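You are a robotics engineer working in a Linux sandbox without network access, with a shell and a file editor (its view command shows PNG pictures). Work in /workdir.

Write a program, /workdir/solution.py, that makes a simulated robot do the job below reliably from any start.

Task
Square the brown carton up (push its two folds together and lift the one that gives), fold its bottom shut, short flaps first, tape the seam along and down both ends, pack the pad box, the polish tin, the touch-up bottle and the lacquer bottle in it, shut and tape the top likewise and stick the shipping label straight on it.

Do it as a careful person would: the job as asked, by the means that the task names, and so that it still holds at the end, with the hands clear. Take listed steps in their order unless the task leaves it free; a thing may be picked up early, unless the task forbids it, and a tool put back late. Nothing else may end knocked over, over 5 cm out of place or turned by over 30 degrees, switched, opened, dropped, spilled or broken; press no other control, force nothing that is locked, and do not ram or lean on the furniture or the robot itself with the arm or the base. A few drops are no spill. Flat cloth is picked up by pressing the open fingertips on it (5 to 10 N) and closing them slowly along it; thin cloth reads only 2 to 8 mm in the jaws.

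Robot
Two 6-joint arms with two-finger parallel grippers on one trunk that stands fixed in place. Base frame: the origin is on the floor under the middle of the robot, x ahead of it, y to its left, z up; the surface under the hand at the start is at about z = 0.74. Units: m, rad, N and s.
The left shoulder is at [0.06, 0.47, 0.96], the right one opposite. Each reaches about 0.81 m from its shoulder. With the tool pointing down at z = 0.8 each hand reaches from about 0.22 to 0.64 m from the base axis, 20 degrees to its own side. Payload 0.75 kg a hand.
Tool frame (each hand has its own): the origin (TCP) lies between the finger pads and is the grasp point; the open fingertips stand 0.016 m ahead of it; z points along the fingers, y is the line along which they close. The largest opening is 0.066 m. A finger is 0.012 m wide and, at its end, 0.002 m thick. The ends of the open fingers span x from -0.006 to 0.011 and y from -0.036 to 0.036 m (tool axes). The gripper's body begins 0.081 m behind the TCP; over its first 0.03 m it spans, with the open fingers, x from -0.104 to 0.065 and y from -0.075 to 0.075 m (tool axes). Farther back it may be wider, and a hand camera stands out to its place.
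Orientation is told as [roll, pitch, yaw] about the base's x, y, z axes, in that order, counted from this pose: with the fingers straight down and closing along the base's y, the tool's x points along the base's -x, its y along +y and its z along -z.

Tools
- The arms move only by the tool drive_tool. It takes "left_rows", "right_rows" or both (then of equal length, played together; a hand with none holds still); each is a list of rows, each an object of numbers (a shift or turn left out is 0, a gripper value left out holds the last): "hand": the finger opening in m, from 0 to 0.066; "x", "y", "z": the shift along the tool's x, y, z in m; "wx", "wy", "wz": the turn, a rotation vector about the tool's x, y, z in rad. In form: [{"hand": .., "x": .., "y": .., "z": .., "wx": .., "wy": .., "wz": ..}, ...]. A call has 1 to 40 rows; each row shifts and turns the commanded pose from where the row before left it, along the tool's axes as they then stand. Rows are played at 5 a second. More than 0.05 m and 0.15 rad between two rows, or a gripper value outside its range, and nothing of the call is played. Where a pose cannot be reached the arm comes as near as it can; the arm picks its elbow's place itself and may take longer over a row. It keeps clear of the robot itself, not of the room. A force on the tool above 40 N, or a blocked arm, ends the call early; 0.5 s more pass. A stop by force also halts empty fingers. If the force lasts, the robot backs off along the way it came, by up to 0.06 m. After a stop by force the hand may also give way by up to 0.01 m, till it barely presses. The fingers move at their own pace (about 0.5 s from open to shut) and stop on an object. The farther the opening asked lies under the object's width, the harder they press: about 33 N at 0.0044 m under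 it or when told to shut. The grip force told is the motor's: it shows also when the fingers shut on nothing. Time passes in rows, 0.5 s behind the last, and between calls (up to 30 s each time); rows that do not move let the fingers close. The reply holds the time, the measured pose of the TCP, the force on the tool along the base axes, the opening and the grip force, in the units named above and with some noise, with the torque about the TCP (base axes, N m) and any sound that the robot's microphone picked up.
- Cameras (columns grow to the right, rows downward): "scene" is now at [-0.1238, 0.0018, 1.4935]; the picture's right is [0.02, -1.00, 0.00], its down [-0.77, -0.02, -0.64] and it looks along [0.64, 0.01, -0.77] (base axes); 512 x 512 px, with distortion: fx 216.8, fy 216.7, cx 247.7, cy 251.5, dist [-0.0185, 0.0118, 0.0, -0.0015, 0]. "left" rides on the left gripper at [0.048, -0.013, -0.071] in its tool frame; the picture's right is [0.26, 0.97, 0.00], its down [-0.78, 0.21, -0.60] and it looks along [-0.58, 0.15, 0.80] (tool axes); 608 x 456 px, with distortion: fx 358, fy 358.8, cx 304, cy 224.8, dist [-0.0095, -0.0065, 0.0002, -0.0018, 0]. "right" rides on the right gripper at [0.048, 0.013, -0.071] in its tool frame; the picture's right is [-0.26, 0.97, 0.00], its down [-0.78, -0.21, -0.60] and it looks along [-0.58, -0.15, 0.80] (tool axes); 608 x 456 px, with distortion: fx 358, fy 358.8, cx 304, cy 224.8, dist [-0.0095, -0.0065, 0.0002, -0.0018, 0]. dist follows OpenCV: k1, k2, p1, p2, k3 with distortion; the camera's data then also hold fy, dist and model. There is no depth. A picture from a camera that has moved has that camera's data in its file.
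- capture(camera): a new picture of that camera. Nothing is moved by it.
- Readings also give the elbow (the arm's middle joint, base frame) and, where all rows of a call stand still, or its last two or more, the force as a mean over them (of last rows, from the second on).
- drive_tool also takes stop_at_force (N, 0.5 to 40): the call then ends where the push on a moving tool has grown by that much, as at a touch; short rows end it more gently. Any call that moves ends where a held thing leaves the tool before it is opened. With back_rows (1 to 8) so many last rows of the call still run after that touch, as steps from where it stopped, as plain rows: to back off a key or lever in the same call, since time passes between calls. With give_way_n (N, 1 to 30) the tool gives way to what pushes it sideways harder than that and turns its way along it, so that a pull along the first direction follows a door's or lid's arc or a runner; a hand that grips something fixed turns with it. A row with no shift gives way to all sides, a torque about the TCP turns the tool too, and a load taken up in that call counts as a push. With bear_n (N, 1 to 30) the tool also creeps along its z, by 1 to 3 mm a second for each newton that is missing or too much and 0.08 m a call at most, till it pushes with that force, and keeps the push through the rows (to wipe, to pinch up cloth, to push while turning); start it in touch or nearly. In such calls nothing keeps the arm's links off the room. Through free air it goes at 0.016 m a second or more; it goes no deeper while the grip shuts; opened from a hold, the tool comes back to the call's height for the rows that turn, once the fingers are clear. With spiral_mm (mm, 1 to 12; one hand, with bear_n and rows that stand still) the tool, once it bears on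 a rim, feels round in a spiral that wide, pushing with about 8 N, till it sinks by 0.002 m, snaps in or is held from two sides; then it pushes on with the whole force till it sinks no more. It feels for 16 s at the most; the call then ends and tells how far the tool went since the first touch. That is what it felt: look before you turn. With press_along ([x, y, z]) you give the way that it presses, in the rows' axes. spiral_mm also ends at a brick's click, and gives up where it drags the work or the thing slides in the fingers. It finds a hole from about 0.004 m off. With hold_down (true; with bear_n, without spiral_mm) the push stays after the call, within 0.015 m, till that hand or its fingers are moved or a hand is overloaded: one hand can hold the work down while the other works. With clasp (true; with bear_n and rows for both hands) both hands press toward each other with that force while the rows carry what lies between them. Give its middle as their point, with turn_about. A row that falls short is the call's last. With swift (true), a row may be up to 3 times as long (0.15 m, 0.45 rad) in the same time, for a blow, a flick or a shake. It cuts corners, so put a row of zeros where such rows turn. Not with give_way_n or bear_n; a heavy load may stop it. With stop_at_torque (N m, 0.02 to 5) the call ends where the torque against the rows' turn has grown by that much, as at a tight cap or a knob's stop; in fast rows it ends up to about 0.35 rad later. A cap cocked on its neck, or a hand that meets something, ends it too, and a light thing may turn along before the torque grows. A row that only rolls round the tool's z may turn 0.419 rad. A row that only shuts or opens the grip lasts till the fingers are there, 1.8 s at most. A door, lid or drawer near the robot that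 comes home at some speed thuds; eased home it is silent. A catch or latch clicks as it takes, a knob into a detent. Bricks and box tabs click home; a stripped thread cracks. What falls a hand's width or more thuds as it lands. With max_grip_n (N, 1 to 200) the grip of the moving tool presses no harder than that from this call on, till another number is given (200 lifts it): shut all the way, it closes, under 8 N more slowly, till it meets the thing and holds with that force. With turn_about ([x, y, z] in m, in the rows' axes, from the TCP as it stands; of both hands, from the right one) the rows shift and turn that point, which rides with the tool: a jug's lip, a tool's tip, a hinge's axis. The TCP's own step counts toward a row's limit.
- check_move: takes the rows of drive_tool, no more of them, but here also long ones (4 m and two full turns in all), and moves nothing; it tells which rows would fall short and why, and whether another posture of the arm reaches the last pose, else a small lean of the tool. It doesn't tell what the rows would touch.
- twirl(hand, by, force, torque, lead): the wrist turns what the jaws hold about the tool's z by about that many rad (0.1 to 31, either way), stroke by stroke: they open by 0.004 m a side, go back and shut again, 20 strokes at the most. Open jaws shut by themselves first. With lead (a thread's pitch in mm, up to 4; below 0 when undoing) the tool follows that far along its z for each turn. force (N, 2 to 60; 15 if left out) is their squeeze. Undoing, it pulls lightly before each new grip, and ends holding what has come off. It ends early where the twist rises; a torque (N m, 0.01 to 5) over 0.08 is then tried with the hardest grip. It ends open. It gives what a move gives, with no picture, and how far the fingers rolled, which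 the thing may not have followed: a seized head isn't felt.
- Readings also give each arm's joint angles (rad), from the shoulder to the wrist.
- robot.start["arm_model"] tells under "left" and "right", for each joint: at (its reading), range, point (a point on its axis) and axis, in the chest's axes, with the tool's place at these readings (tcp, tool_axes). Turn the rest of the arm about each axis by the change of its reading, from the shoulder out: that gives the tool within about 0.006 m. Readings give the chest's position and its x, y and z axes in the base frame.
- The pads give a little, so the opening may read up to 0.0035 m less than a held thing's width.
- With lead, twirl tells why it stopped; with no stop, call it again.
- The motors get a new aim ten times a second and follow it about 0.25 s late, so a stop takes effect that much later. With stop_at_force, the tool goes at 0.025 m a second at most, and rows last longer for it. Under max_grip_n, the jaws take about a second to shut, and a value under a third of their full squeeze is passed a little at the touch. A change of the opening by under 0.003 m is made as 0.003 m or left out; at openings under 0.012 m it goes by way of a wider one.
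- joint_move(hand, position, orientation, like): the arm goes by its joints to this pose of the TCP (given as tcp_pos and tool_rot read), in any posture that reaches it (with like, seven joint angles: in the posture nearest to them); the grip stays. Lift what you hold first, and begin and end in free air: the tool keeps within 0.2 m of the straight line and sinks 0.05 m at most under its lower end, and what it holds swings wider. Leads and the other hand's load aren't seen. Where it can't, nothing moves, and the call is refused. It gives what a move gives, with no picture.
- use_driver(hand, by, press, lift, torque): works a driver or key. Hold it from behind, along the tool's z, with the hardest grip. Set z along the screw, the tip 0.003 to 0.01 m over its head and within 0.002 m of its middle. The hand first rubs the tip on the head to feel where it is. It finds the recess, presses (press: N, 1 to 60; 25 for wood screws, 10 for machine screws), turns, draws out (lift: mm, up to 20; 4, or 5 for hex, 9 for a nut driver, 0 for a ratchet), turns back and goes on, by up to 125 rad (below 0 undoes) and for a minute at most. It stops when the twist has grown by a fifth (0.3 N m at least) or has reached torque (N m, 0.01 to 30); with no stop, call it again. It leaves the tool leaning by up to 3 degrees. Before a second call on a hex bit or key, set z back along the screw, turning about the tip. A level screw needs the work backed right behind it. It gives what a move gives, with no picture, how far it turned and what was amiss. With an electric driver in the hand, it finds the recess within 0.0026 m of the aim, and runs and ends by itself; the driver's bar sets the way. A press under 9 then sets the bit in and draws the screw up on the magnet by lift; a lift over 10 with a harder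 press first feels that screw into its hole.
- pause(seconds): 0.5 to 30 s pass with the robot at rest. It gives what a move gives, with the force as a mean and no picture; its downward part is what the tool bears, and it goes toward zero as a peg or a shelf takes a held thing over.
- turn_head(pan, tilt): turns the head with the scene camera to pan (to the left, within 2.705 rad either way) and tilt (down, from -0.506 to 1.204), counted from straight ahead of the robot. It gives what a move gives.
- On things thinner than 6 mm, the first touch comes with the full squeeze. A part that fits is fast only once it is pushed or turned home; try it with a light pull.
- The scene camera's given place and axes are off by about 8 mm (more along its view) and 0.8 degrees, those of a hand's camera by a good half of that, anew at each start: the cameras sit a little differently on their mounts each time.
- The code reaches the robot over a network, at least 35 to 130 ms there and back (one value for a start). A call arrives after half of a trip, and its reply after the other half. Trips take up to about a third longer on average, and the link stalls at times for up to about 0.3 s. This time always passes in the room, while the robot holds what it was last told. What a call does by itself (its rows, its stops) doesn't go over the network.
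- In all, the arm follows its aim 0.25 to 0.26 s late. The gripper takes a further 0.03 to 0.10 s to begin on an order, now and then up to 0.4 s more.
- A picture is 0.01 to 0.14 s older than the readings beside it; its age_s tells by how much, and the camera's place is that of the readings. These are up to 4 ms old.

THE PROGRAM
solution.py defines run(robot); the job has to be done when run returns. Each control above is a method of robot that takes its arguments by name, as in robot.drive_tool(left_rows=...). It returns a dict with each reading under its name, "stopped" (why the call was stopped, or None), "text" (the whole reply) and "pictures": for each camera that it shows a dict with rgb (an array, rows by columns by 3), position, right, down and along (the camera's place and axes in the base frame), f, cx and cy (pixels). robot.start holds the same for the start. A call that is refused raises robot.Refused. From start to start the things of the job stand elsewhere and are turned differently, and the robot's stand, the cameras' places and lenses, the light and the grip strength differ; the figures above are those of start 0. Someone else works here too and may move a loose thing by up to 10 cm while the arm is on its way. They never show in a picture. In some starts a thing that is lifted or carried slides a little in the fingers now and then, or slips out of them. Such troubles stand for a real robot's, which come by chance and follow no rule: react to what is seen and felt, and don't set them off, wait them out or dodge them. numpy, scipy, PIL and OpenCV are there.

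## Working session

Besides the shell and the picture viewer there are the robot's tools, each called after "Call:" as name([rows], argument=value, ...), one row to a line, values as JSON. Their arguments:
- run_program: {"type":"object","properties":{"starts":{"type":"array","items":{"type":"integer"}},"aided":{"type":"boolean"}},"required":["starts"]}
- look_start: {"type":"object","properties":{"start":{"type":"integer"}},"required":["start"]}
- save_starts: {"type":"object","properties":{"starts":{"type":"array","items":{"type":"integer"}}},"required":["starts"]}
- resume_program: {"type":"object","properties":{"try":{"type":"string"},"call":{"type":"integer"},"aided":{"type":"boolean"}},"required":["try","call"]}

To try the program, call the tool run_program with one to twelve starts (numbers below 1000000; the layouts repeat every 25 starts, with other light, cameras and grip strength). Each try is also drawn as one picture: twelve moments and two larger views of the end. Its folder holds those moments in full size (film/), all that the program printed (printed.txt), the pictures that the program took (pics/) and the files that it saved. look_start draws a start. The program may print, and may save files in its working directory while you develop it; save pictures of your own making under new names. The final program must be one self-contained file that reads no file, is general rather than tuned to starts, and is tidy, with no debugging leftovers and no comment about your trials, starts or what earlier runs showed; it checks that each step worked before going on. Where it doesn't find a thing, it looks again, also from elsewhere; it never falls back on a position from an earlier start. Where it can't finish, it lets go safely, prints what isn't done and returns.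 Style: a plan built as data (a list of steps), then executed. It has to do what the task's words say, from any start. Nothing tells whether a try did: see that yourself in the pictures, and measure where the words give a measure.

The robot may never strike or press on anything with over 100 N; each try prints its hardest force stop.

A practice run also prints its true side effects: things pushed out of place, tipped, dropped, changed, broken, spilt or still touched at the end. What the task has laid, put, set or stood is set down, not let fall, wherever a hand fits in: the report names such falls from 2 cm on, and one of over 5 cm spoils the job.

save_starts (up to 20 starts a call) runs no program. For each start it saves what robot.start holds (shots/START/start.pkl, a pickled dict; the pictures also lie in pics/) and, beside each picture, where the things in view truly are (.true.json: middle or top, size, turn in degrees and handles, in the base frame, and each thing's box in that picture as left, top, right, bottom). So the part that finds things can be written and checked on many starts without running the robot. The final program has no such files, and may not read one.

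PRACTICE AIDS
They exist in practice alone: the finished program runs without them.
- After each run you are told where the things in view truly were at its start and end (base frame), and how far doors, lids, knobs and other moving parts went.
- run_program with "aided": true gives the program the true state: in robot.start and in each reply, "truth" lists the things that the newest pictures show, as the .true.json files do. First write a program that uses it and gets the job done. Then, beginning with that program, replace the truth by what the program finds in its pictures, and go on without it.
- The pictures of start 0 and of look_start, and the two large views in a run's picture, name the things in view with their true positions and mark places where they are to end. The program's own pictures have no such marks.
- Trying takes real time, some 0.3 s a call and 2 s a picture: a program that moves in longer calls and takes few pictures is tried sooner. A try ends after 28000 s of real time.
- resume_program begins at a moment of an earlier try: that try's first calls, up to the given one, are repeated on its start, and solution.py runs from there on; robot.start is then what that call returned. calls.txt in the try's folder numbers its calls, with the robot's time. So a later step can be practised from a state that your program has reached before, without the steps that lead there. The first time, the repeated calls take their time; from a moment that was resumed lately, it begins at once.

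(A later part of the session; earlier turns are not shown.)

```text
truly, at the end (base frame, m): brown carton middle [0.434, -0.065, 0.792], turned -89.0 degrees; shipping label middle [0.386, -0.067, 0.845], turned -179.0 degrees; red tape gun middle [0.411, 0.383, 0.769], turned 0.0 degrees; brown carton right top flap middle [0.363, -0.133, 0.839], turned to 90.5 degrees (shut 90.0, open 0.0); brown carton right wall middle [0.363, -0.169, 0.792], turned to 89.3 degrees (shut 90.0, open 0.0); brown carton back top flap middle [0.326, -0.068, 0.843], turned to 90.3 degrees (shut 90.0, open 0.0); brown carton front top flap middle [0.398, -0.066, 0.843], turned to 90.4 degrees (shut 90.0, open 0.0); brown carton back wall middle [0.29, -0.068, 0.792], turned to 90.7 degrees (shut 90.0, open 0.0)
truly, parts that move: brown carton back wall turns from 90 (shut) to 0 (open) degrees: 178 at the start, 45 to 178 on the way, 90.7 at the end; brown carton back bottom flap turns from 90 (shut) to 0 (open) degrees: 0 at the start, -49.2 to 90.4 on the way, 90 at the end; brown carton back top flap turns from 90 (shut) to 0 (open) degrees: 0 at the start, -87.4 to 90.4 on the way, 90.3 at the end; brown carton left wall turns from 90 (shut) to 0 (open) degrees: 2 at the start, 2 to 135 on the way, 89.3 at the end; brown carton left bottom flap turns from 90 (shut) to 0 (open) degrees: 0 at the start, 0 to 149 on the way, 89.7 at the end; brown carton left top flap turns from 90 (shut) to 0 (open) degrees: 0 at the start, 0 to 148.6 on the way, 90.4 at the end; brown carton front bottom flap turns from 90 (shut) to 0 (open) degrees: 0 at the start, -49.9 to 90.4 on the way, 90 at the end; brown carton front top flap turns from 90 (shut) to 0 (open) degrees: 0 at the start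, -87.4 to 90.4 on the way, 90.4 at the end
done

start 53: the program ran to its end; ended at 1889 s after 991 calls; force stops 0; side effects: none; picture: runs/087_start53/film.png
truly, at the start (base frame, m): brown carton middle [0.418, 0.171, 0.742], turned -76.0 degrees; pad box middle [0.621, 0.196, 0.754], turned -136.0 degrees; brown carton inside top [0.375, 0.161, 0.813], turned -76.0 degrees; polish tin middle [0.641, -0.115, 0.753], turned -149.0 degrees; touch-up bottle middle [0.629, 0.12, 0.777], turned 172.0 degrees; lacquer bottle middle [0.725, 0.236, 0.777], turned 172.0 degrees; shipping label middle [0.603, 0.339, 0.815], turned -78.0 degrees; brown carton back bottom flap middle [0.367, 0.015, 0.751], turned to 0.0 degrees (shut 90.0, open 0.0); brown carton back wall middle [0.451, 0.035, 0.751], turned to 178.0 degrees (shut 90.0, open 0.0); brown carton left wall middle [0.411, 0.2, 0.748], turned to 2.0 degrees (shut 90.0, open 0.0); brown carton left top flap middle [0.491, 0.22, 0.748], turned to 0.0 degrees (shut 90.0, open 0.0); brown carton left bottom flap middle [0.331, 0.181, 0.748], turned to 0.0 degrees (shut 90.0, open 0.0); brown carton front bottom flap middle [0.334, 0.151, 0.742], turned to 0.0 degrees (shut 90.0, open 0.0); brown carton front top flap middle [0.502, 0.192, 0.742], turned to 0.0 degrees (shut 90.0, open 0.0); brown carton back top flap middle [0.535, 0.056, 0.751], turned to 0.0 degrees (shut 90.0, open 0.0); red tape gun middle [0.432, 0.528, 0.769], turned -3.0 degrees
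truly, at the end (base frame, m): brown carton middle [0.44, -0.064, 0.792], turned -92.0 degrees; shipping label middle [0.391, -0.067, 0.845], turned 178.0 degrees; red tape gun middle [0.433, 0.527, 0.769], turned -3.0 degrees; brown carton right top flap middle [0.365, -0.131, 0.839], turned to 90.1 degrees (shut 90.0, open 0.0); brown carton right wall middle [0.365, -0.166, 0.792], turned to 87.6 degrees (shut 90.0, open 0.0); brown carton back top flap middle [0.332, -0.066, 0.843], turned to 90.3 degrees (shut 90.0, open 0.0); brown carton front top flap middle [0.405, -0.063, 0.843], turned to 90.3 degrees (shut 90.0, open 0.0); brown carton back wall middle [0.297, -0.065, 0.792], turned to 92.4 degrees (shut 90.0, open 0.0)
truly, parts that move: brown carton back bottom flap turns from 90 (shut) to 0 (open) degrees: 0 at the start, -50.5 to 90.4 on the way, 90 at the end; brown carton back wall turns from 90 (shut) to 0 (open) degrees: 178 at the start, 45.4 to 178 on the way, 92.4 at the end; brown carton left wall turns from 90 (shut) to 0 (open) degrees: 2 at the start, 2 to 134.6 on the way, 87.6 at the end; brown carton left top flap turns from 90 (shut) to 0 (open) degrees: 0 at the start, 0 to 148 on the way, 90 at the end; brown carton left bottom flap turns from 90 (shut) to 0 (open) degrees: 0 at the start, 0 to 149 on the way, 89.7 at the end; brown carton front bottom flap turns from 90 (shut) to 0 (open) degrees: 0 at the start, -47.2 to 90.3 on the way, 90 at the end; brown carton front top flap turns from 90 (shut) to 0 (open) degrees: 0 at the start, -86.3 to 90.4 on the way, 90.3 at the end; brown carton back top flap turns from 90 (shut) to 0 (open) degrees: 0 at the start, -79.3 to 90.3 on the way, 90.3 at the end
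Trying to set the goods aside: the polish tin is not where it was.
Trying to set the goods aside: stopped in row 8 (right hand): the held thing left the tool; the commanded pose is now the measured one.
Letting go: stopped (right hand): the held thing left the tool; the commanded pose is now the measured one.
Trying to pack the polish tin: stopped in row 6 (right hand): the held thing left the tool; the commanded pose is now the measured one.
done

start 52: the program ran to its end; ended at 1612 s after 835 calls; force stops 0; side effects: none; picture: runs/087_start52/film.png
truly, at the start (base frame, m): brown carton middle [0.359, 0.084, 0.742], turned -109.0 degrees; pad box middle [0.601, -0.128, 0.754], turned -170.0 degrees; brown carton inside top [0.317, 0.098, 0.813], turned -109.0 degrees; polish tin middle [0.481, -0.236, 0.753], turned 7.0 degrees; touch-up bottle middle [0.594, -0.033, 0.777], turned 13.0 degrees; lacquer bottle middle [0.526, -0.047, 0.777], turned -132.0 degrees; shipping label middle [0.578, 0.234, 0.815], turned -75.0 degrees; brown carton back wall middle [0.313, -0.048, 0.751], turned to 178.0 degrees (shut 90.0, open 0.0); brown carton back top flap middle [0.395, -0.077, 0.751], turned to 0.0 degrees (shut 90.0, open 0.0); brown carton back bottom flap middle [0.232, -0.02, 0.751], turned to 0.0 degrees (shut 90.0, open 0.0); brown carton left wall middle [0.369, 0.112, 0.748], turned to 2.0 degrees (shut 90.0, open 0.0); brown carton left bottom flap middle [0.292, 0.139, 0.748], turned to 0.0 degrees (shut 90.0, open 0.0); brown carton front bottom flap middle [0.278, 0.112, 0.742], turned to 0.0 degrees (shut 90.0, open 0.0); brown carton left top flap middle [0.447, 0.085, 0.748], turned to 0.0 degrees (shut 90.0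, open 0.0); brown carton front top flap middle [0.441, 0.055, 0.742], turned to 0.0 degrees (shut 90.0, open 0.0); red tape gun middle [0.415, 0.418, 0.769], turned -5.0 degrees
truly, at the end (base frame, m): brown carton middle [0.437, -0.066, 0.792], turned -92.0 degrees; shipping label middle [0.386, -0.067, 0.845], turned 179.0 degrees; red tape gun middle [0.417, 0.42, 0.769], turned -1.0 degrees; brown carton right top flap middle [0.362, -0.133, 0.839], turned to 90.0 degrees (shut 90.0, open 0.0); brown carton right wall middle [0.362, -0.168, 0.792], turned to 87.8 degrees (shut 90.0, open 0.0); brown carton back top flap middle [0.329, -0.068, 0.843], turned to 90.3 degrees (shut 90.0, open 0.0); brown carton front top flap middle [0.401, -0.065, 0.843], turned to 90.3 degrees (shut 90.0, open 0.0); brown carton back wall middle [0.293, -0.067, 0.792], turned to 92.2 degrees (shut 90.0, open 0.0)
truly, parts that move: brown carton back wall turns from 90 (shut) to 0 (open) degrees: 178 at the start, 46.2 to 178 on the way, 92.2 at the end; brown carton back top flap turns from 90 (shut) to 0 (open) degrees: 0 at the start, -82 to 90.3 on the way, 90.3 at the end; brown carton back bottom flap turns from 90 (shut) to 0 (open) degrees: 0 at the start, -52.9 to 90.4 on the way, 90 at the end; brown carton left wall turns from 90 (shut) to 0 (open) degrees: 2 at the start, 2 to 133.8 on the way, 87.8 at the end; brown carton left bottom flap turns from 90 (shut) to 0 (open) degrees: 0 at the start, 0 to 148.3 on the way, 89.7 at the end; brown carton front bottom flap turns from 90 (shut) to 0 (open) degrees: 0 at the start, -50.3 to 90.3 on the way, 90 at the end; brown carton left top flap turns from 90 (shut) to 0 (open) degrees: 0 at the start, 0 to 148.5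 on the way, 90 at the end; brown carton front top flap turns from 90 (shut) to 0 (open) degrees: 0 at the start, -87.9 to 90.4 on the way, 90.3 at the end
done

start 59: the program ran to its end; ended at 1612 s after 857 calls; force stops 0; side effects: none; picture: runs/087_start59/film.png
truly, at the start (base frame, m): brown carton middle [0.363, 0.045, 0.742], turned -90.0 degrees; pad box middle [0.415, -0.254, 0.754], turned -169.0 degrees; brown carton inside top [0.318, 0.045, 0.813], turned -90.0 degrees; polish tin middle [0.618, -0.268, 0.753], turned -21.0 degrees; touch-up bottle middle [0.598, -0.117, 0.777], turned -132.0 degrees; lacquer bottle middle [0.521, -0.298, 0.777], turned 28.0 degrees; shipping label middle [0.576, 0.14, 0.815], turned -90.0 degrees; brown carton left wall middle [0.363, 0.075, 0.748], turned to 2.0 degrees (shut 90.0, open 0.0); brown carton left bottom flap middle [0.281, 0.075, 0.748], turned to 0.0 degrees (shut 90.0, open 0.0); brown carton front bottom flap middle [0.277, 0.045, 0.742], turned to 0.0 degrees (shut 90.0, open 0.0); brown carton left top flap middle [0.445, 0.075, 0.748], turned to 0.0 degrees (shut 90.0, open 0.0); brown carton front top flap middle [0.449, 0.045, 0.742], turned to 0.0 degrees (shut 90.0, open 0.0); brown carton right top flap middle [0.445, -0.125, 0.744], turned to -0.0 degrees (shut 90.0, open 0.0); red tape gun middle [0.407, 0.284, 0.769], turned 2.0 degrees; brown carton back top flap middle [0.449, -0.095, 0.751], turned to 0.0 degrees (shut 90.0, open 0.0); brown carton back wall middle [0.363, -0.095, 0.751], turned to 178.0 degrees (shut 90.0, open 0.0)
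truly, at the end (base frame, m): brown carton middle [0.435, -0.119, 0.792], turned -91.0 degrees; shipping label middle [0.383, -0.123, 0.845], turned 179.0 degrees; brown carton right top flap middle [0.361, -0.186, 0.839], turned to 90.1 degrees (shut 90.0, open 0.0); brown carton right wall middle [0.362, -0.222, 0.792], turned to 87.9 degrees (shut 90.0, open 0.0); red tape gun middle [0.406, 0.278, 0.769], turned 0.0 degrees; brown carton back top flap middle [0.327, -0.122, 0.843], turned to 90.2 degrees (shut 90.0, open 0.0); brown carton front top flap middle [0.399, -0.118, 0.843], turned to 90.3 degrees (shut 90.0, open 0.0); brown carton back wall middle [0.291, -0.122, 0.792], turned to 92.1 degrees (shut 90.0, open 0.0); brown carton left top flap middle [0.365, -0.054, 0.839], turned to 90.2 degrees (shut 90.0, open 0.0)
truly, parts that move: brown carton left wall turns from 90 (shut) to 0 (open) degrees: 2 at the start, 2 to 135 on the way, 87.9 at the end; brown carton left bottom flap turns from 90 (shut) to 0 (open) degrees: 0 at the start, 0 to 149.2 on the way, 89.7 at the end; brown carton front bottom flap turns from 90 (shut) to 0 (open) degrees: 0 at the start, -46.5 to 90.3 on the way, 90 at the end; brown carton left top flap turns from 90 (shut) to 0 (open) degrees: 0 at the start, 0 to 148.2 on the way, 90.2 at the end; brown carton front top flap turns from 90 (shut) to 0 (open) degrees: 0 at the start, -83.8 to 90.4 on the way, 90.3 at the end; brown carton right top flap turns from 90 (shut) to 0 (open) degrees: -0 at the start, -0 to 148.9 on the way, 90.1 at the end; brown carton back top flap turns from 90 (shut) to 0 (open) degrees: 0 at the start, -86.3 to 90.3 on the way, 90.2 at the end; brown carton back wall turns from 90 (shut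) to 0 (open) degrees: 178 at the start, 45 to 178 on the way, 92.1 at the end
done

start 56: the program ran to its end; ended at 1581 s after 811 calls; force stops 5, the hardest at 40 N; side effects: parcel gun is still touched; picture: runs/087_start56/film.png
truly, at the start (base frame, m): brown carton middle [0.295, 0.073, 0.742], turned -77.0 degrees; pad box middle [0.577, -0.075, 0.754], turned -78.0 degrees; brown carton inside top [0.252, 0.062, 0.813], turned -77.0 degrees; polish tin middle [0.518, -0.169, 0.753], turned 170.0 degrees; touch-up bottle middle [0.585, -0.263, 0.777], turned -125.0 degrees; lacquer bottle middle [0.496, -0.049, 0.777], turned -3.0 degrees; shipping label middle [0.537, 0.104, 0.815], turned -78.0 degrees; brown carton back wall middle [0.328, -0.063, 0.751], turned to 178.0 degrees (shut 90.0, open 0.0); brown carton back bottom flap middle [0.244, -0.083, 0.751], turned to 0.0 degrees (shut 90.0, open 0.0); brown carton back top flap middle [0.412, -0.043, 0.751], turned to 0.0 degrees (shut 90.0, open 0.0); brown carton left wall middle [0.288, 0.102, 0.748], turned to 2.0 degrees (shut 90.0, open 0.0); brown carton left top flap middle [0.369, 0.121, 0.748], turned to 0.0 degrees (shut 90.0, open 0.0); brown carton front top flap middle [0.379, 0.093, 0.742], turned to 0.0 degrees (shut 90.0, open 0.0); brown carton left bottom flap middle [0.208, 0.083, 0.748], turned to 0.0 degrees (shut 90.0, open 0.0); brown carton front bottom flap middle [0.211, 0.053, 0.742], turned to 0.0 degrees (shut 90.0, open 0.0); label feeder middle [0.574, 0.111, 0.777], turned -78.0 degrees
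truly, at the end (base frame, m): brown carton middle [0.402, -0.082, 0.792], turned -135.0 degrees; shipping label middle [0.537, 0.104, 0.815], turned -78.0 degrees; red tape gun middle [0.172, -0.202, 0.97], turned -52.0 degrees; brown carton right top flap middle [0.302, -0.078, 0.839], turned to 90.6 degrees (shut 90.0, open 0.0); brown carton right wall middle [0.277, -0.104, 0.792], turned to 88.5 degrees (shut 90.0, open 0.0); brown carton back top flap middle [0.318, -0.003, 0.865], turned to 52.7 degrees (shut 90.0, open 0.0); brown carton front top flap middle [0.382, -0.062, 0.865], turned to 52.8 degrees (shut 90.0, open 0.0); brown carton back wall middle [0.298, 0.018, 0.792], turned to 91.5 degrees (shut 90.0, open 0.0); brown carton left top flap middle [0.398, 0.014, 0.839], turned to 90.3 degrees (shut 90.0, open 0.0); brown carton left wall middle [0.422, 0.039, 0.792], turned to 88.5 degrees (shut 90.0, open 0.0)
truly, parts that move: brown carton back wall turns from 90 (shut) to 0 (open) degrees: 178 at the start, 45 to 178 on the way, 91.5 at the end; brown carton back bottom flap turns from 90 (shut) to 0 (open) degrees: 0 at the start, -55.3 to 90.4 on the way, 90 at the end; brown carton back top flap turns from 90 (shut) to 0 (open) degrees: 0 at the start, -83.7 to 90.4 on the way, 52.7 at the end; brown carton left wall turns from 90 (shut) to 0 (open) degrees: 2 at the start, 2 to 135 on the way, 88.5 at the end; brown carton left top flap turns from 90 (shut) to 0 (open) degrees: 0 at the start, 0 to 148.9 on the way, 90.3 at the end; brown carton front top flap turns from 90 (shut) to 0 (open) degrees: 0 at the start, -85.9 to 90.4 on the way, 52.8 at the end; brown carton left bottom flap turns from 90 (shut) to 0 (open) degrees: 0 at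 the start, 0 to 148.8 on the way, 89.7 at the end; brown carton front bottom flap turns from 90 (shut) to 0 (open) degrees: 0 at the start, -50.2 to 90.3 on the way, 90 at the end
Trying to tape the bottom: stopped in row 7 (left hand): the held thing left the tool; the commanded pose is now the measured one.
Trying to tape the top: stopped in row 33 (left hand): the force on the tool passed its limit at 40 N (the readings are from after the stop); the commanded pose is now the measured one.
Letting go: stopped in row 4 (left hand): the force on the tool passed its limit at 40 N (the readings are from after the stop); the commanded pose is now the measured one.
Letting go: the left hand cannot reach.
Letting go: the left hand cannot reach.
Trying to tape the top: stopped in row 3 (left hand): the force on the tool passed its limit at 40 N (the readings are from after the stop); the commanded pose is now the measured one.
Letting go: the left hand cannot reach.
Letting go: the left hand cannot reach.
Letting go: the left hand cannot reach.
Trying to tape the top: stopped in row 4 (left hand): the force on the tool passed its limit at 40 N (the readings are from after the stop); the commanded pose is now the measured one.
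Letting go: the left hand cannot reach.
Letting go: the left hand cannot reach.
Letting go: the left hand cannot reach.
Trying to tape the top: stopped in row 3 (left hand): the force on the tool passed its limit at 40 N (the readings are from after the stop); the commanded pose is now the measured one.
Letting go: the left hand cannot reach.
Letting go: the left hand cannot reach.
Letting go: the left hand cannot reach.
Not done: tape the top

start 66: the program ran to its end; ended at 1750 s after 868 calls; force stops 0; side effects: none; picture: runs/087_start66/film.png
truly, at the start (base frame, m): brown carton middle [0.363, 0.195, 0.742], turned -90.0 degrees; pad box middle [0.533, -0.127, 0.754], turned -103.0 degrees; brown carton inside top [0.318, 0.195, 0.813], turned -90.0 degrees; polish tin middle [0.664, 0.154, 0.753], turned 105.0 degrees; touch-up bottle middle [0.617, -0.08, 0.777], turned 116.0 degrees; lacquer bottle middle [0.557, 0.029, 0.777], turned 126.0 degrees; shipping label middle [0.576, 0.29, 0.815], turned -90.0 degrees; brown carton left top flap middle [0.445, 0.225, 0.748], turned to 0.0 degrees (shut 90.0, open 0.0); brown carton left wall middle [0.363, 0.225, 0.748], turned to 2.0 degrees (shut 90.0, open 0.0); red tape gun middle [0.406, 0.434, 0.769], turned 2.0 degrees; brown carton front top flap middle [0.449, 0.195, 0.742], turned to 0.0 degrees (shut 90.0, open 0.0); brown carton left bottom flap middle [0.28, 0.225, 0.748], turned to 0.0 degrees (shut 90.0, open 0.0); label feeder middle [0.614, 0.29, 0.777], turned -90.0 degrees; brown carton front bottom flap middle [0.277, 0.195, 0.742], turned to 0.0 degrees (shut 90.0, open 0.0); brown carton back top flap middle [0.449, 0.055, 0.751], turned to 0.0 degrees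 (shut 90.0, open 0.0); brown carton back wall middle [0.363, 0.055, 0.751], turned to 178.0 degrees (shut 90.0, open 0.0)
truly, at the end (base frame, m): brown carton middle [0.435, -0.069, 0.792], turned -90.0 degrees; shipping label middle [0.385, -0.067, 0.845], turned -180.0 degrees; red tape gun middle [0.416, 0.434, 0.769], turned 1.0 degrees; brown carton right top flap middle [0.362, -0.136, 0.839], turned to 90.6 degrees (shut 90.0, open 0.0); brown carton right wall middle [0.363, -0.171, 0.792], turned to 89.1 degrees (shut 90.0, open 0.0); brown carton back top flap middle [0.327, -0.07, 0.843], turned to 90.3 degrees (shut 90.0, open 0.0); brown carton front top flap middle [0.399, -0.069, 0.843], turned to 90.4 degrees (shut 90.0, open 0.0); brown carton back wall middle [0.291, -0.07, 0.792], turned to 90.9 degrees (shut 90.0, open 0.0); label feeder middle [0.614, 0.29, 0.777], turned -90.0 degrees
truly, parts that move: brown carton left top flap turns from 90 (shut) to 0 (open) degrees: 0 at the start, 0 to 148.8 on the way, 90.4 at the end; brown carton left wall turns from 90 (shut) to 0 (open) degrees: 2 at the start, 2 to 135 on the way, 89.1 at the end; brown carton front top flap turns from 90 (shut) to 0 (open) degrees: 0 at the start, -81.1 to 90.4 on the way, 90.4 at the end; brown carton left bottom flap turns from 90 (shut) to 0 (open) degrees: 0 at the start, 0 to 148.9 on the way, 89.7 at the end; brown carton front bottom flap turns from 90 (shut) to 0 (open) degrees: 0 at the start, -47.1 to 90.3 on the way, 90 at the end; brown carton back top flap turns from 90 (shut) to 0 (open) degrees: 0 at the start, -82.8 to 90.4 on the way, 90.3 at the end; brown carton back wall turns from 90 (shut) to 0 (open) degrees: 178 at the start, 45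 to 178 on the way, 90.9 at the end; brown carton back bottom flap turns from 90 (shut) to 0 (open) degrees: 0 at the start, -47.3 to 90.4 on the way, 90 at the end
done

start 54: the program ran to its end; ended at 1829 s after 919 calls; force stops 0; side effects: none; picture: runs/087_start54/film.png
truly, at the start (base frame, m): brown carton middle [0.421, 0.178, 0.742], turned -88.0 degrees; pad box middle [0.663, 0.112, 0.754], turned 16.0 degrees; brown carton inside top [0.376, 0.176, 0.813], turned -88.0 degrees; polish tin middle [0.466, -0.13, 0.753], turned 111.0 degrees; touch-up bottle middle [0.584, -0.066, 0.777], turned 57.0 degrees; lacquer bottle middle [0.611, -0.223, 0.777], turned -180.0 degrees; shipping label middle [0.643, 0.222, 0.815], turned -72.0 degrees; brown carton left wall middle [0.42, 0.208, 0.748], turned to 2.0 degrees (shut 90.0, open 0.0); brown carton left bottom flap middle [0.337, 0.205, 0.748], turned to 0.0 degrees (shut 90.0, open 0.0); brown carton front bottom flap middle [0.335, 0.175, 0.742], turned to 0.0 degrees (shut 90.0, open 0.0); red tape gun middle [0.43, 0.409, 0.769], turned -5.0 degrees; brown carton left top flap middle [0.502, 0.211, 0.748], turned to 0.0 degrees (shut 90.0, open 0.0); brown carton front top flap middle [0.507, 0.181, 0.742], turned to 0.0 degrees (shut 90.0, open 0.0); brown carton right bottom flap middle [0.345, 0.005, 0.744], turned to -0.0 degrees (shut 90.0, open 0.0); brown carton back bottom flap middle [0.34, 0.035, 0.751], turned to 0.0 degrees (shut 90.0, open 0.0); brown carton right wall middle [0.427, 0.008, 0.744], turned to 2.0 degrees (shut 90.0, open 0.0)
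truly, at the end (base frame, m): brown carton middle [0.436, -0.068, 0.792], turned -91.0 degrees; shipping label middle [0.384, -0.069, 0.845], turned 179.0 degrees; red tape gun middle [0.43, 0.411, 0.769], turned -3.0 degrees; brown carton right top flap middle [0.362, -0.135, 0.839], turned to 90.2 degrees (shut 90.0, open 0.0); brown carton right wall middle [0.362, -0.17, 0.792], turned to 88.5 degrees (shut 90.0, open 0.0); brown carton back top flap middle [0.328, -0.07, 0.843], turned to 90.2 degrees (shut 90.0, open 0.0); brown carton front top flap middle [0.4, -0.067, 0.843], turned to 90.3 degrees (shut 90.0, open 0.0); brown carton back wall middle [0.292, -0.069, 0.792], turned to 91.5 degrees (shut 90.0, open 0.0)
truly, parts that move: brown carton left wall turns from 90 (shut) to 0 (open) degrees: 2 at the start, 2 to 135 on the way, 88.5 at the end; brown carton left bottom flap turns from 90 (shut) to 0 (open) degrees: 0 at the start, 0 to 148.9 on the way, 89.7 at the end; brown carton front bottom flap turns from 90 (shut) to 0 (open) degrees: 0 at the start, -45 to 90.3 on the way, 90 at the end; brown carton left top flap turns from 90 (shut) to 0 (open) degrees: 0 at the start, 0 to 148.4 on the way, 90 at the end; brown carton front top flap turns from 90 (shut) to 0 (open) degrees: 0 at the start, -85.2 to 90.4 on the way, 90.3 at the end; brown carton right bottom flap turns from 90 (shut) to 0 (open) degrees: -0 at the start, -0 to 142.5 on the way, 89.7 at the end; brown carton back bottom flap turns from 90 (shut) to 0 (open) degrees: 0 at the start, -48.3 to 90.4 on the way, 90 at the end; brown carton right wall turns from 90 (shut) to 0 (open) degrees: 2 at the start, 2 to 135 on the way, 88.5 at the end
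Trying to pack the pad box: the pad box is not where it was.
done

start 74: the program ran to its end; ended at 1660 s after 866 calls; force stops 0; side effects: none; picture: runs/087_start74/film.png
truly, at the start (base frame, m): brown carton middle [0.305, 0.029, 0.742], turned -84.0 degrees; pad box middle [0.412, -0.272, 0.754], turned 58.0 degrees; brown carton inside top [0.261, 0.025, 0.813], turned -84.0 degrees; polish tin middle [0.569, 0.074, 0.753], turned 89.0 degrees; touch-up bottle middle [0.512, -0.173, 0.777], turned 64.0 degrees; lacquer bottle middle [0.508, -0.076, 0.777], turned 110.0 degrees; shipping label middle [0.536, 0.22, 0.815], turned -92.0 degrees; brown carton back wall middle [0.32, -0.11, 0.751], turned to 178.0 degrees (shut 90.0, open 0.0); brown carton left top flap middle [0.384, 0.068, 0.748], turned to 0.0 degrees (shut 90.0, open 0.0); brown carton left wall middle [0.302, 0.059, 0.748], turned to 2.0 degrees (shut 90.0, open 0.0); brown carton back top flap middle [0.406, -0.101, 0.751], turned to 0.0 degrees (shut 90.0, open 0.0); brown carton front top flap middle [0.391, 0.038, 0.742], turned to 0.0 degrees (shut 90.0, open 0.0); brown carton back bottom flap middle [0.234, -0.119, 0.751], turned to 0.0 degrees (shut 90.0, open 0.0); brown carton left bottom flap middle [0.22, 0.051, 0.748], turned to 0.0 degrees (shut 90.0, open 0.0); brown carton front bottom flap middle [0.219, 0.02, 0.742], turned to 0.0 degrees (shut 90.0, open 0.0); label feeder middle [0.574, 0.219, 0.777], turned -92.0 degrees
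truly, at the end (base frame, m): brown carton middle [0.438, -0.073, 0.792], turned -91.0 degrees; shipping label middle [0.389, -0.073, 0.845], turned 179.0 degrees; red tape gun middle [0.441, 0.38, 0.769], turned -4.0 degrees; brown carton right top flap middle [0.364, -0.139, 0.839], turned to 90.2 degrees (shut 90.0, open 0.0); brown carton right wall middle [0.364, -0.175, 0.792], turned to 88.4 degrees (shut 90.0, open 0.0); brown carton back top flap middle [0.33, -0.074, 0.843], turned to 90.3 degrees (shut 90.0, open 0.0); brown carton front top flap middle [0.403, -0.072, 0.843], turned to 90.3 degrees (shut 90.0, open 0.0); brown carton back wall middle [0.295, -0.073, 0.792], turned to 91.6 degrees (shut 90.0, open 0.0); label feeder middle [0.574, 0.219, 0.777], turned -91.0 degrees
truly, parts that move: brown carton back wall turns from 90 (shut) to 0 (open) degrees: 178 at the start, 45 to 178 on the way, 91.6 at the end; brown carton left top flap turns from 90 (shut) to 0 (open) degrees: 0 at the start, 0 to 148.8 on the way, 90.4 at the end; brown carton left wall turns from 90 (shut) to 0 (open) degrees: 2 at the start, 2 to 135 on the way, 88.4 at the end; brown carton back top flap turns from 90 (shut) to 0 (open) degrees: 0 at the start, -84.2 to 90.4 on the way, 90.3 at the end; brown carton front top flap turns from 90 (shut) to 0 (open) degrees: 0 at the start, -85.4 to 90.4 on the way, 90.3 at the end; brown carton back bottom flap turns from 90 (shut) to 0 (open) degrees: 0 at the start, -50.8 to 90.4 on the way, 90 at the end; brown carton left bottom flap turns from 90 (shut) to 0 (open) degrees: 0 at the start, 0 to 148.8 on the way, 89.7 at the end; brown carton front bottom flap turns from 90 (shut) to 0 (open) degrees: 0 at the start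, -52.6 to 90.3 on the way, 90 at the end
done

start 61: the program ran to its end; ended at 951 s after 533 calls; force stops 0; side effects: parcel gun on the floor; picture: runs/087_start61/film.png
truly, at the start (base frame, m): brown carton middle [0.363, 0.045, 0.742], turned -90.0 degrees; pad box middle [0.567, -0.039, 0.754], turned 166.0 degrees; brown carton inside top [0.318, 0.045, 0.813], turned -90.0 degrees; polish tin middle [0.637, -0.178, 0.753], turned 14.0 degrees; touch-up bottle middle [0.448, -0.248, 0.777], turned 166.0 degrees; lacquer bottle middle [0.532, -0.292, 0.777], turned -30.0 degrees; shipping label middle [0.576, 0.14, 0.815], turned -90.0 degrees; brown carton back wall middle [0.363, -0.095, 0.751], turned to 178.0 degrees (shut 90.0, open 0.0); brown carton back bottom flap middle [0.277, -0.095, 0.751], turned to 0.0 degrees (shut 90.0, open 0.0); brown carton back top flap middle [0.449, -0.095, 0.751], turned to 0.0 degrees (shut 90.0, open 0.0); brown carton left bottom flap middle [0.281, 0.075, 0.748], turned to 0.0 degrees (shut 90.0, open 0.0); brown carton front bottom flap middle [0.277, 0.045, 0.742], turned to 0.0 degrees (shut 90.0, open 0.0); brown carton left wall middle [0.363, 0.075, 0.748], turned to 2.0 degrees (shut 90.0, open 0.0); brown carton left top flap middle [0.445, 0.075, 0.748], turned to 0.0 degrees (shut 90.0, open 0.0); brown carton front top flap middle [0.449, 0.045, 0.742], turned to 0.0 degrees (shut 90.0, open 0.0); red tape gun middle [0.407, 0.284, 0.769], turned 2.0 degrees
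truly, at the end (base frame, m): brown carton middle [0.299, 0.064, 0.861], turned -138.0 degrees; pad box middle [0.426, -0.809, 0.754], turned 145.0 degrees; polish tin middle [0.491, -0.718, 0.753], turned -31.0 degrees; touch-up bottle middle [0.56, -0.503, 0.777], turned 133.0 degrees; lacquer bottle middle [0.536, -0.614, 0.777], turned -61.0 degrees; shipping label middle [0.576, 0.14, 0.815], turned -90.0 degrees; brown carton front bottom flap middle [0.317, 0.043, 0.934], turned to 51.5 degrees (shut 90.0, open 0.0); brown carton right bottom flap middle [0.296, -0.037, 0.909], turned to 89.5 degrees (shut 90.0, open 0.0); brown carton back bottom flap middle [0.371, -0.026, 0.934], turned to 52.8 degrees (shut 90.0, open 0.0); brown carton left bottom flap middle [0.393, 0.054, 0.908], turned to 90.1 degrees (shut 90.0, open 0.0); brown carton right wall middle [0.268, -0.06, 0.861], turned to 87.2 degrees (shut 90.0, open 0.0); brown carton back wall middle [0.39, -0.047, 0.861], turned to 92.8 degrees (shut 90.0, open 0.0); brown carton left wall middle [0.42, 0.076, 0.861], turned to 87.2 degrees (shut 90.0, open 0.0); brown carton right top flap middle [0.268, -0.059, 0.779], turned to -0.0 degrees (shut 90.0, open 0.0); brown carton front top flap middle [0.299, 0.064, 0.775], turned to 0.7 degrees (shut 90.0, open 0.0); brown carton back top flap middle [0.389, -0.046, 0.775], turned to 2.0 degrees (shut 90.0, open 0.0)
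truly, parts that move: brown carton back wall turns from 90 (shut) to 0 (open) degrees: 178 at the start, 45 to 178 on the way, 92.8 at the end; brown carton back bottom flap turns from 90 (shut) to 0 (open) degrees: 0 at the start, -48.5 to 90.3 on the way, 52.8 at the end; brown carton back top flap turns from 90 (shut) to 0 (open) degrees: 0 at the start, 0 to 2.7 on the way, 2 at the end; brown carton left bottom flap turns from 90 (shut) to 0 (open) degrees: 0 at the start, 0 to 148.8 on the way, 90.1 at the end; brown carton front bottom flap turns from 90 (shut) to 0 (open) degrees: 0 at the start, -48.7 to 88.5 on the way, 51.5 at the end; brown carton left wall turns from 90 (shut) to 0 (open) degrees: 2 at the start, 2 to 135 on the way, 87.2 at the end; brown carton left top flap turns from 90 (shut) to 0 (open) degrees: 0 at the start, 0 to 0.4 on the way, 0.3 at the end; brown carton front top flap turns from 90 (shut) to 0 (open) degrees: 0 at the start, -0.1 to 1.5 on the way, 0.7 at the end
Trying to tape the bottom: stopped in row 5 (left hand): the held thing left the tool; the commanded pose is now the measured one.
Trying to tape the bottom: the tape gun is not to be seen.
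Trying to tape the bottom: the tape gun is not to be seen.
Trying to tape the bottom: the tape gun is not to be seen.
Not done: tape the bottom
```

```bash
cd /workdir; grep -n "## tape the bottom" -A32 runs/087_start61/log.txt | cut -c1-260 | head -60
```

```text
107:## tape the bottom #376 c105 t=732
108-   meas #383 c107 inspect<locate tape gun sup 0.89 seen 427 (546 245 769) y1 err (-4 7 0) y-0.1 tilt 0
109-   meas #386 c108 confirm<take_gun tape gun sup 0.84 seen 177 (545 246 769) y2 err (-5 7 0) y0.1 tilt 0
110-   #393 c108 take_gun wait fb=51 kb=52 kt=2 lb=90 lw=87 c(299 64 861) y-138 t90 | miss (-1 1 -1) (-2 -2 0) op (22 66) 
111-   #395 c108 take_gun wait fb=51 kb=52 lb=90 lw=87 rb=89 c(299 64 861) y-138 t90 | miss (-3 1 -5) (-2 -2 0) op (22 66) ROLLER (275 60 -118) pitch 130 roll 48 yaw 30 | mine (273 63 -119)
112-   fit #399 c109 measure_grasp sup 0.83 seen 142 [-0.005 -0.001 -0.021 -0.001  0.    -0.003]
113-   > #400 heard: thud, thud | travel<approach
114-   > #400 stopped in row 5 (left hand): the held thing left the tool; the commanded pose is now the measured one | travel<approach
115-   FAIL #400 c109 stopped in row 5 (left hand): the held thing left the tool; the commanded pose is now the measured one @ tape_seam>lay_tape>approach_carton>approach>travel
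116-   LET GO #400 c109 t=774
117-   fit #409 c112 attempt sup 0.85 seen 631 [-0.    -0.    -0.042 87.484 96.165 50.868 86.26  54.307]
118-   LOOK #409 c112 (342 14 912) y42.1 [87 96 51 86 54] | true fb=51 kb=52 lb=90 lw=87 rb=89 mid(344 8 861) c(299 64 861) y-138 t90
119-   FAIL check #409 c112
120-   meas #416 c114 inspect<locate tape gun sup 0.02 seen 428 None None None
121-   hunt #422 c116 tape gun | true None
122-   hunt #429 c119 tape gun | true None
123-   hunt #436 c122 tape gun | true None
124-   hunt #443 c125 tape gun | true None
125-   FAIL #443 c125 the tape gun is not to be seen @ tape_seam>take_gun>find
126-   LET GO #443 c125 t=831
127-   fit #450 c128 attempt sup 0.86 seen 643 [  0.      0.      0.025  87.266 103.37   51.401  84.886  53.854]
128-   LOOK #450 c128 (342 14 912) y42.2 [ 87 103  51  85  54] | true fb=51 kb=52 kt=2 lb=90 lw=87 rb=89 mid(344 8 861) c(299 64 861) y-138 t90
129-   FAIL check #450 c128
130-   meas #457 c130 inspect<locate tape gun sup 0.02 seen 426 None None None
131-   hunt #463 c132 tape gun | true None
132-   hunt #470 c135 tape gun | true None
133-   hunt #477 c138 tape gun | true None
134-   hunt #484 c141 tape gun | true None
135-   FAIL #484 c141 the tape gun is not to be seen @ tape_seam>take_gun>find
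136-   LET GO #484 c141 t=886
137-   fit #492 c144 attempt sup 0.88 seen 640 [  0.      0.      0.105  87.26  104.155  52.129  85.068  53.8  ]
138-   LOOK #492 c144 (342 14 912) y42.3 [ 87 104  52  85  54] | true fb=51 kb=52 lb=90 lw=87 rb=89 mid(344 8 861) c(299 64 861) y-138 t90
139-   FAIL check #492 c144
```

```bash
cd /workdir && grep -n "## tape the top" -A45 runs/087_start56/log.txt | cut -c1-280 | head -70
```

```text
263:## tape the top #737 c200 t=1471
264-   meas #744 c202 inspect<locate tape gun sup 0.87 seen 432 (664 277 769) y-6 err (3 -5 0) y-1.4 tilt 0
265-   meas #747 c203 confirm<take_gun tape gun sup 0.96 seen 171 (663 279 769) y-5 err (3 -3 0) y-0.9 tilt 0
266-   #754 c203 take_gun wait ft=52 kb=90 kt=52 lb=89 lt=90 lw=88 rb=89 rt=90 mid(350 -32 792) c(402 -82 792) y-135 t90 | miss (-2 2 -1) (0 0 4) op (22 66) 
267-   #756 c203 take_gun wait ft=52 kb=90 kt=52 lb=89 lt=90 lw=88 rt=90 mid(350 -32 792) c(402 -82 792) y-135 t90 | miss (-5 3 -5) (0 0 4) op (22 66) ROLLER (413 42 -53) pitch 124 roll 47 yaw 24 | mine (412 42 -52)
268-   fit #760 c204 measure_grasp sup 0.83 seen 144 [ 0.001 -0.001 -0.022 -0.     0.001 -0.003]
269-   > #761 stopped in row 33 (left hand): the force on the tool passed its limit at 40 N (the readings are from after the stop); the commanded pose is now the measured one | travel<approach
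270-   FAIL #761 c204 stopped in row 33 (left hand): the force on the tool passed its limit at 40 N (the readings are from after the @ tape_seam>lay_tape>approach_carton>approach>travel
271-   LET GO #761 c204 t=1523
272-   > #767 stopped in row 4 (left hand): the force on the tool passed its limit at 40 N (the readings are from after the stop); the commanded pose is now the measured one | travel<put_gun_back
273-   LET GO #767 c204 t=1530
274-   LET GO #772 c204 t=1535
275-   > #776 stopped in row 3 (left hand): the force on the tool passed its limit at 40 N (the readings are from after the stop); the commanded pose is now the measured one | travel<go
276-   LOOK #776 c204 (351 -34 842) y44.2 None | true ft=52 kb=90 kt=52 lb=89 lt=90 lw=88 rb=89 rt=90 mid(350 -32 792) c(402 -82 792) y-135 t90
277-   FAIL #776 c204 stopped in row 3 (left hand): the force on the tool passed its limit at 40 N (the readings are from after the  @ is_taped>look>look_at_standing>look_at_carton>look_at_carton>watch>go>travel
278-   LET GO #776 c204 t=1540
279-   LET GO #781 c204 t=1546
280-   LET GO #784 c204 t=1549
281-   > #788 stopped in row 4 (left hand): the force on the tool passed its limit at 40 N (the readings are from after the stop); the commanded pose is now the measured one | travel<go
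282-   LOOK #788 c204 (351 -34 842) y44.2 None | true ft=52 kb=90 kt=52 lb=89 lt=90 lw=88 rb=89 rt=90 mid(350 -32 792) c(402 -82 792) y-135 t90
283-   FAIL #788 c204 stopped in row 4 (left hand): the force on the tool passed its limit at 40 N (the readings are from after the  @ is_taped>look>look_at_standing>look_at_carton>look_at_carton>watch>go>travel
284-   LET GO #788 c204 t=1554
285-   LET GO #793 c204 t=1560
286-   LET GO #796 c204 t=1563
287-   > #800 stopped in row 3 (left hand): the force on the tool passed its limit at 40 N (the readings are from after the stop); the commanded pose is now the measured one | travel<go
288-   LOOK #800 c204 (351 -34 842) y44.2 None | true ft=52 kb=90 kt=52 lb=89 lt=90 lw=88 rb=89 rt=90 mid(350 -32 792) c(402 -82 792) y-135 t90
289-   FAIL #800 c204 stopped in row 3 (left hand): the force on the tool passed its limit at 40 N (the readings are from after the  @ is_taped>look>look_at_standing>look_at_carton>look_at_carton>watch>go>travel
290-   LET GO #800 c204 t=1568
291-   LET GO #805 c204 t=1574
292-   LET GO #808 c204 t=1577
```

View /workdir/runs/087_start56/film.png

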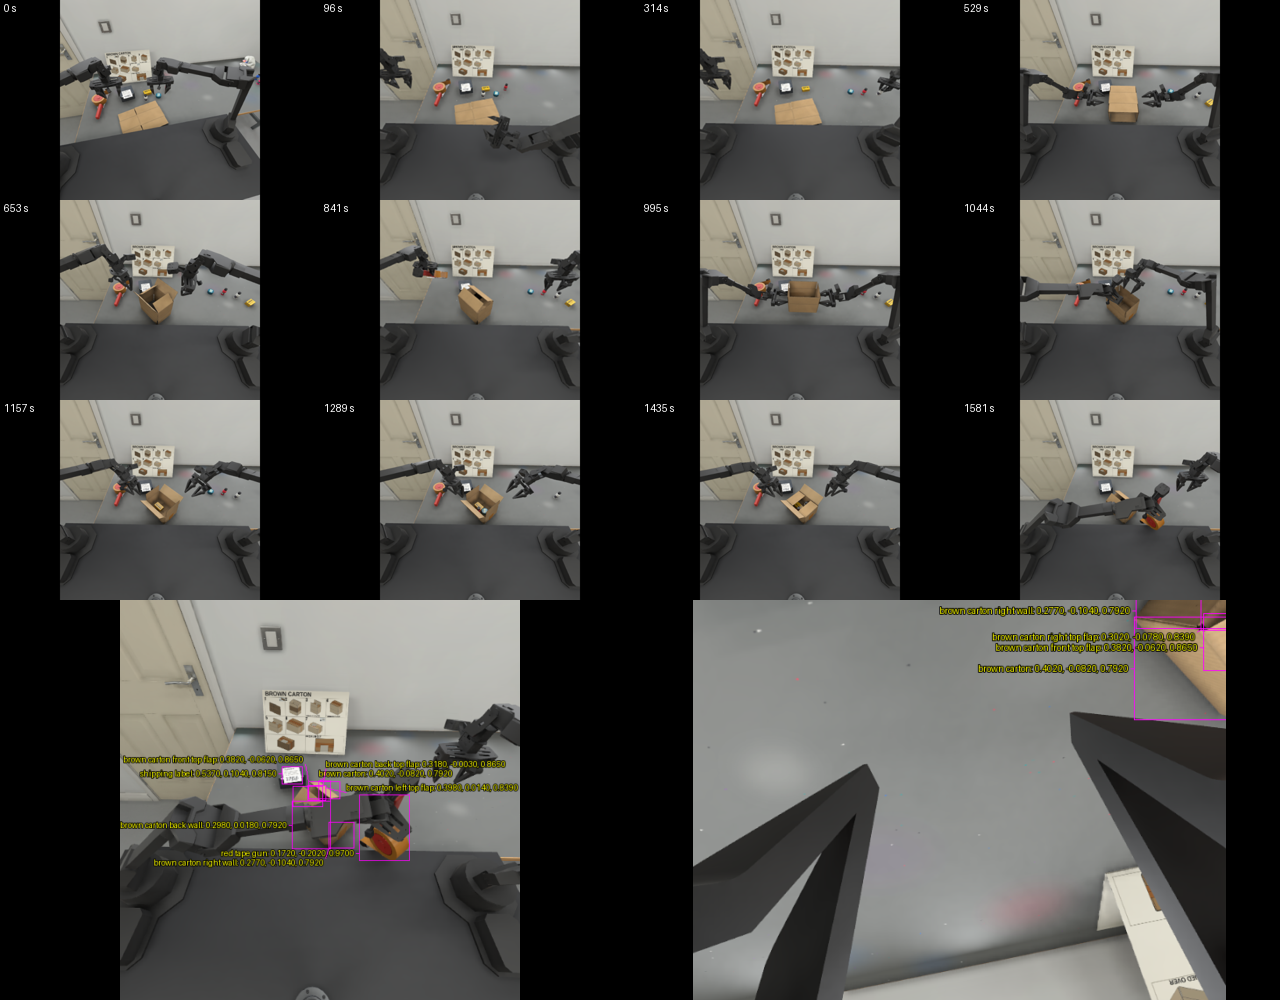

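```bash
cd /workdir && sed -n '755,770p' runs/087_start56/calls.txt | cut -c1-250; grep -n "tape the bottom" -A22 runs/087_start56/log.txt | cut -c1-230; for d in runs/08[4-7]_start*; do grep -H "held thing left\|slipped" $d/log.txt | grep FAIL | cut -c1-200 | sed 's/the commanded pose is now the measured one//'; done
```

```text
755 1508.6 s drive_tool
756 1510.2 s pause
757 1511.7 s drive_tool
758 1513.1 s drive_tool
759 1514.3 s pause
760 1514.4 s capture
761 1523.5 s drive_tool
762 1524.4 s joint_move
763 1525.2 s joint_move
764 1526.6 s drive_tool
765 1528.0 s drive_tool
766 1528.9 s drive_tool
767 1530.4 s drive_tool
768 1531.3 s joint_move
769 1532.1 s joint_move
770 1533.5 s drive_tool
128:## tape the bottom #385 c105 t=751
129-   meas #392 c107 inspect<locate tape gun sup 0.87 seen 407 (662 277 769) y-6 err (4 -5 0) y-1.4 tilt 0
130-   meas #395 c108 confirm<take_gun tape gun sup 0.97 seen 181 (662 279 769) y-5 err (4 -4 0) y-0.9 tilt 0
131-   #402 c108 take_gun wait fb=52 kb=52 kt=2 lb=90 lw=88 c(291 70 861) y-136 t90 | miss (2 0 0) (-1 -1 -1) op (22 66) 
132-   > #403 stopped in row 7 (left hand): the held thing left the tool; the commanded pose is now the measured one | glide<shift
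133-   FAIL #403 c108 stopped in row 7 (left hand): the held thing left the tool; the commanded pose is now the measured one @ tape_seam>take_gun>shift>glide
134-   LET GO #403 c108 t=785
135-   fit #414 c111 attempt sup 0.83 seen 636 [  0.      0.      0.049  88.224 105.744  55.628  95.81   52.194]
136-   LOOK #414 c111 (340 16 912) y43.5 [ 88 106  56  96  52] | true fb=52 kb=52 kt=2 lb=90 lw=88 rb=88 mid(340 17 861) c(291 70 861) y-136 t90
137-   FAIL check #414 c111
138-   meas #421 c113 inspect<locate tape gun sup 0.85 seen 404 (655 274 769) y-7 err (4 -5 0) y-1.3 tilt 0
139-   meas #424 c114 confirm<take_gun tape gun sup 0.97 seen 179 (655 276 769) y-6 err (4 -3 0) y-0.7 tilt 0
140-   #431 c114 take_gun wait fb=52 kb=52 kt=2 lb=90 lw=88 c(291 70 861) y-136 t90 | miss (-1 -1 -2) (-2 -2 0) op (22 66) 
141-   #433 c114 take_gun wait fb=52 kb=52 lb=90 lw=88 rb=88 c(291 70 861) y-136 t90 | miss (-3 -1 -4) (-2 -3 0) op (22 66) ROLLER (377 2 -115) pitch 125 roll 48 yaw 23 | mine (375 3 -119)
142-   fit #437 c115 measure_grasp sup 0.82 seen 145 [ 0.002 -0.018 -0.021 -0.     0.001 -0.   ]
143-   fit #440 c116 confirm_carton sup 0.70 seen 54 [-0.002  0.002 -1.409]
144-   fit #441 c117 measure_grasp sup 0.83 seen 143 [-0.003 -0.007 -0.004  0.001  0.001 -0.001]
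145-   #442 c117 roll -0.13,-0.043,92,0,0 fb=52 kb=52 kt=2 lb=90 lw=88 rb=88 mid(340 17 861) c(291 70 861) y-136 t90 | miss (0 -1 -2) (-2 -2 0) op (22 66) ROLLER (-129 2 -45) pitch 92 roll 0 yaw 0 | mine (-129 0 -45)
146-   #445 c117 lay_tape 0.065,0,0,20 fb=90 kb=90 lb=90 lw=88 rb=90 mid(340 17 861) c(292 70 862) y-136 t90 | miss (0 1 1) (-7 1 1) op (22 66) ROLLER (-132 1 -41) pitch 91 roll 0 yaw 1 | mine (-129 0 -42)
147-   #446 c117 roll -0.118,-0.043,92,0,0 fb=90 kb=90 lb=90 lw=88 rb=90 mid(340 17 862) c(292 70 862) y-136 t90 | miss (0 1 1) (-7 1 1) op (22 66) ROLLER (-120 0 -41) pitch 91 roll 0 yaw 1 | mine (-117 0 -42)
148-   > #447 heard: rip | sweep<roll
149-   #447 c117 roll -0.115,-0.043,92,5.5,0 fb=90 kb=90 lb=90 lw=88 rb=90 mid(340 17 862) c(292 70 862) y-136 t90 | miss (5 4 2) (-7 1 0) op (22 66) ROLLER (-115 1 -41) pitch 90 roll -1 yaw 0 | mine (-107 0 -40)
150-   > #448 heard: rip | sweep<roll
runs/084_start10/log.txt:   FAIL #157 c43 stopped in row 1 (right hand): the held thing left the tool;  @ set_goods_aside>carry>carry>set_good>travel
runs/084_start10/log.txt:   FAIL #222 c55 stopped in row 8 (right hand): the held thing left the tool;  @ set_goods_aside>carry>carry>set_good>travel
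runs/084_start15/log.txt:   FAIL #140 c41 stopped in row 4 (right hand): the held thing left the tool;  @ set_goods_aside>carry>carry>set_good>travel
runs/085_start10/log.txt:   FAIL #153 c43 stopped in row 8 (right hand): the held thing left the tool;  @ set_goods_aside>carry>carry>pick_good
runs/085_start18/log.txt:   FAIL #417 c115 stopped in row 7 (left hand): the held thing left the tool;  @ tape_seam>take_gun>shift>glide
runs/085_start2/log.txt:   FAIL #772 c208 stopped in row 32 (left hand): the held thing left the tool;  @ tape_seam>put_gun_back>travel
runs/085_start22/log.txt:   FAIL #732 c197 stopped in row 10 (left hand): the held thing left the tool;  @ tape_seam>take_gun>shift>glide
runs/087_start53/log.txt:   FAIL #293 c60 stopped in row 8 (right hand): the held thing left the tool;  @ set_goods_aside>move_toward_parking>carry>carry>pick
runs/087_start53/log.txt:   FAIL #686 c174 stopped in row 6 (right hand): the held thing left the tool;  @ pack>travel
runs/087_start56/log.txt:   FAIL #403 c108 stopped in row 7 (left hand): the held thing left the tool;  @ tape_seam>take_gun>shift>glide
runs/087_start61/log.txt:   FAIL #400 c109 stopped in row 5 (left hand): the held thing left the tool;  @ tape_seam>lay_tape>approach_carton>approach>travel
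```

```bash
cd /workdir && ls runs/087_start56 | grep -v "^cap" | head -40; ls runs/087_start56/film; tail -3 runs/087_start56/printed.txt | cut -c1-200; ls runs/087_start56/pics | tail -5
```

```text
calls.txt
film
film.png
log.txt
pics
printed.txt
solution.py
state_0000_319601314.pkl
state_0080_300604197.pkl
state_0124_472503412.pkl
state_0210_291408235.pkl
state_0272_289802009.pkl
state_0304_295101980.pkl
state_0333_278801431.pkl
state_0367_275601317.pkl
state_0385_266101330.pkl
state_0484_460501481.pkl
state_0514_296301938.pkl
state_0544_279001697.pkl
state_0580_290900237.pkl
state_0616_292400622.pkl
state_0651_291700009.pkl
state_0688_292000796.pkl
state_0721_279401870.pkl
state_0737_279001806.pkl
00_0s.png
01_96s.png
02_314s.png
03_529s.png
04_653s.png
05_841s.png
06_995s.png
07_1044s.png
08_1157s.png
09_1289s.png
10_1435s.png
11_1581s.png
Letting go: the left hand cannot reach.
Letting go: the left hand cannot reach.
Not done: tape the top
790_left.png
793_left.json
793_left.png
806_left.json
806_left.png
```

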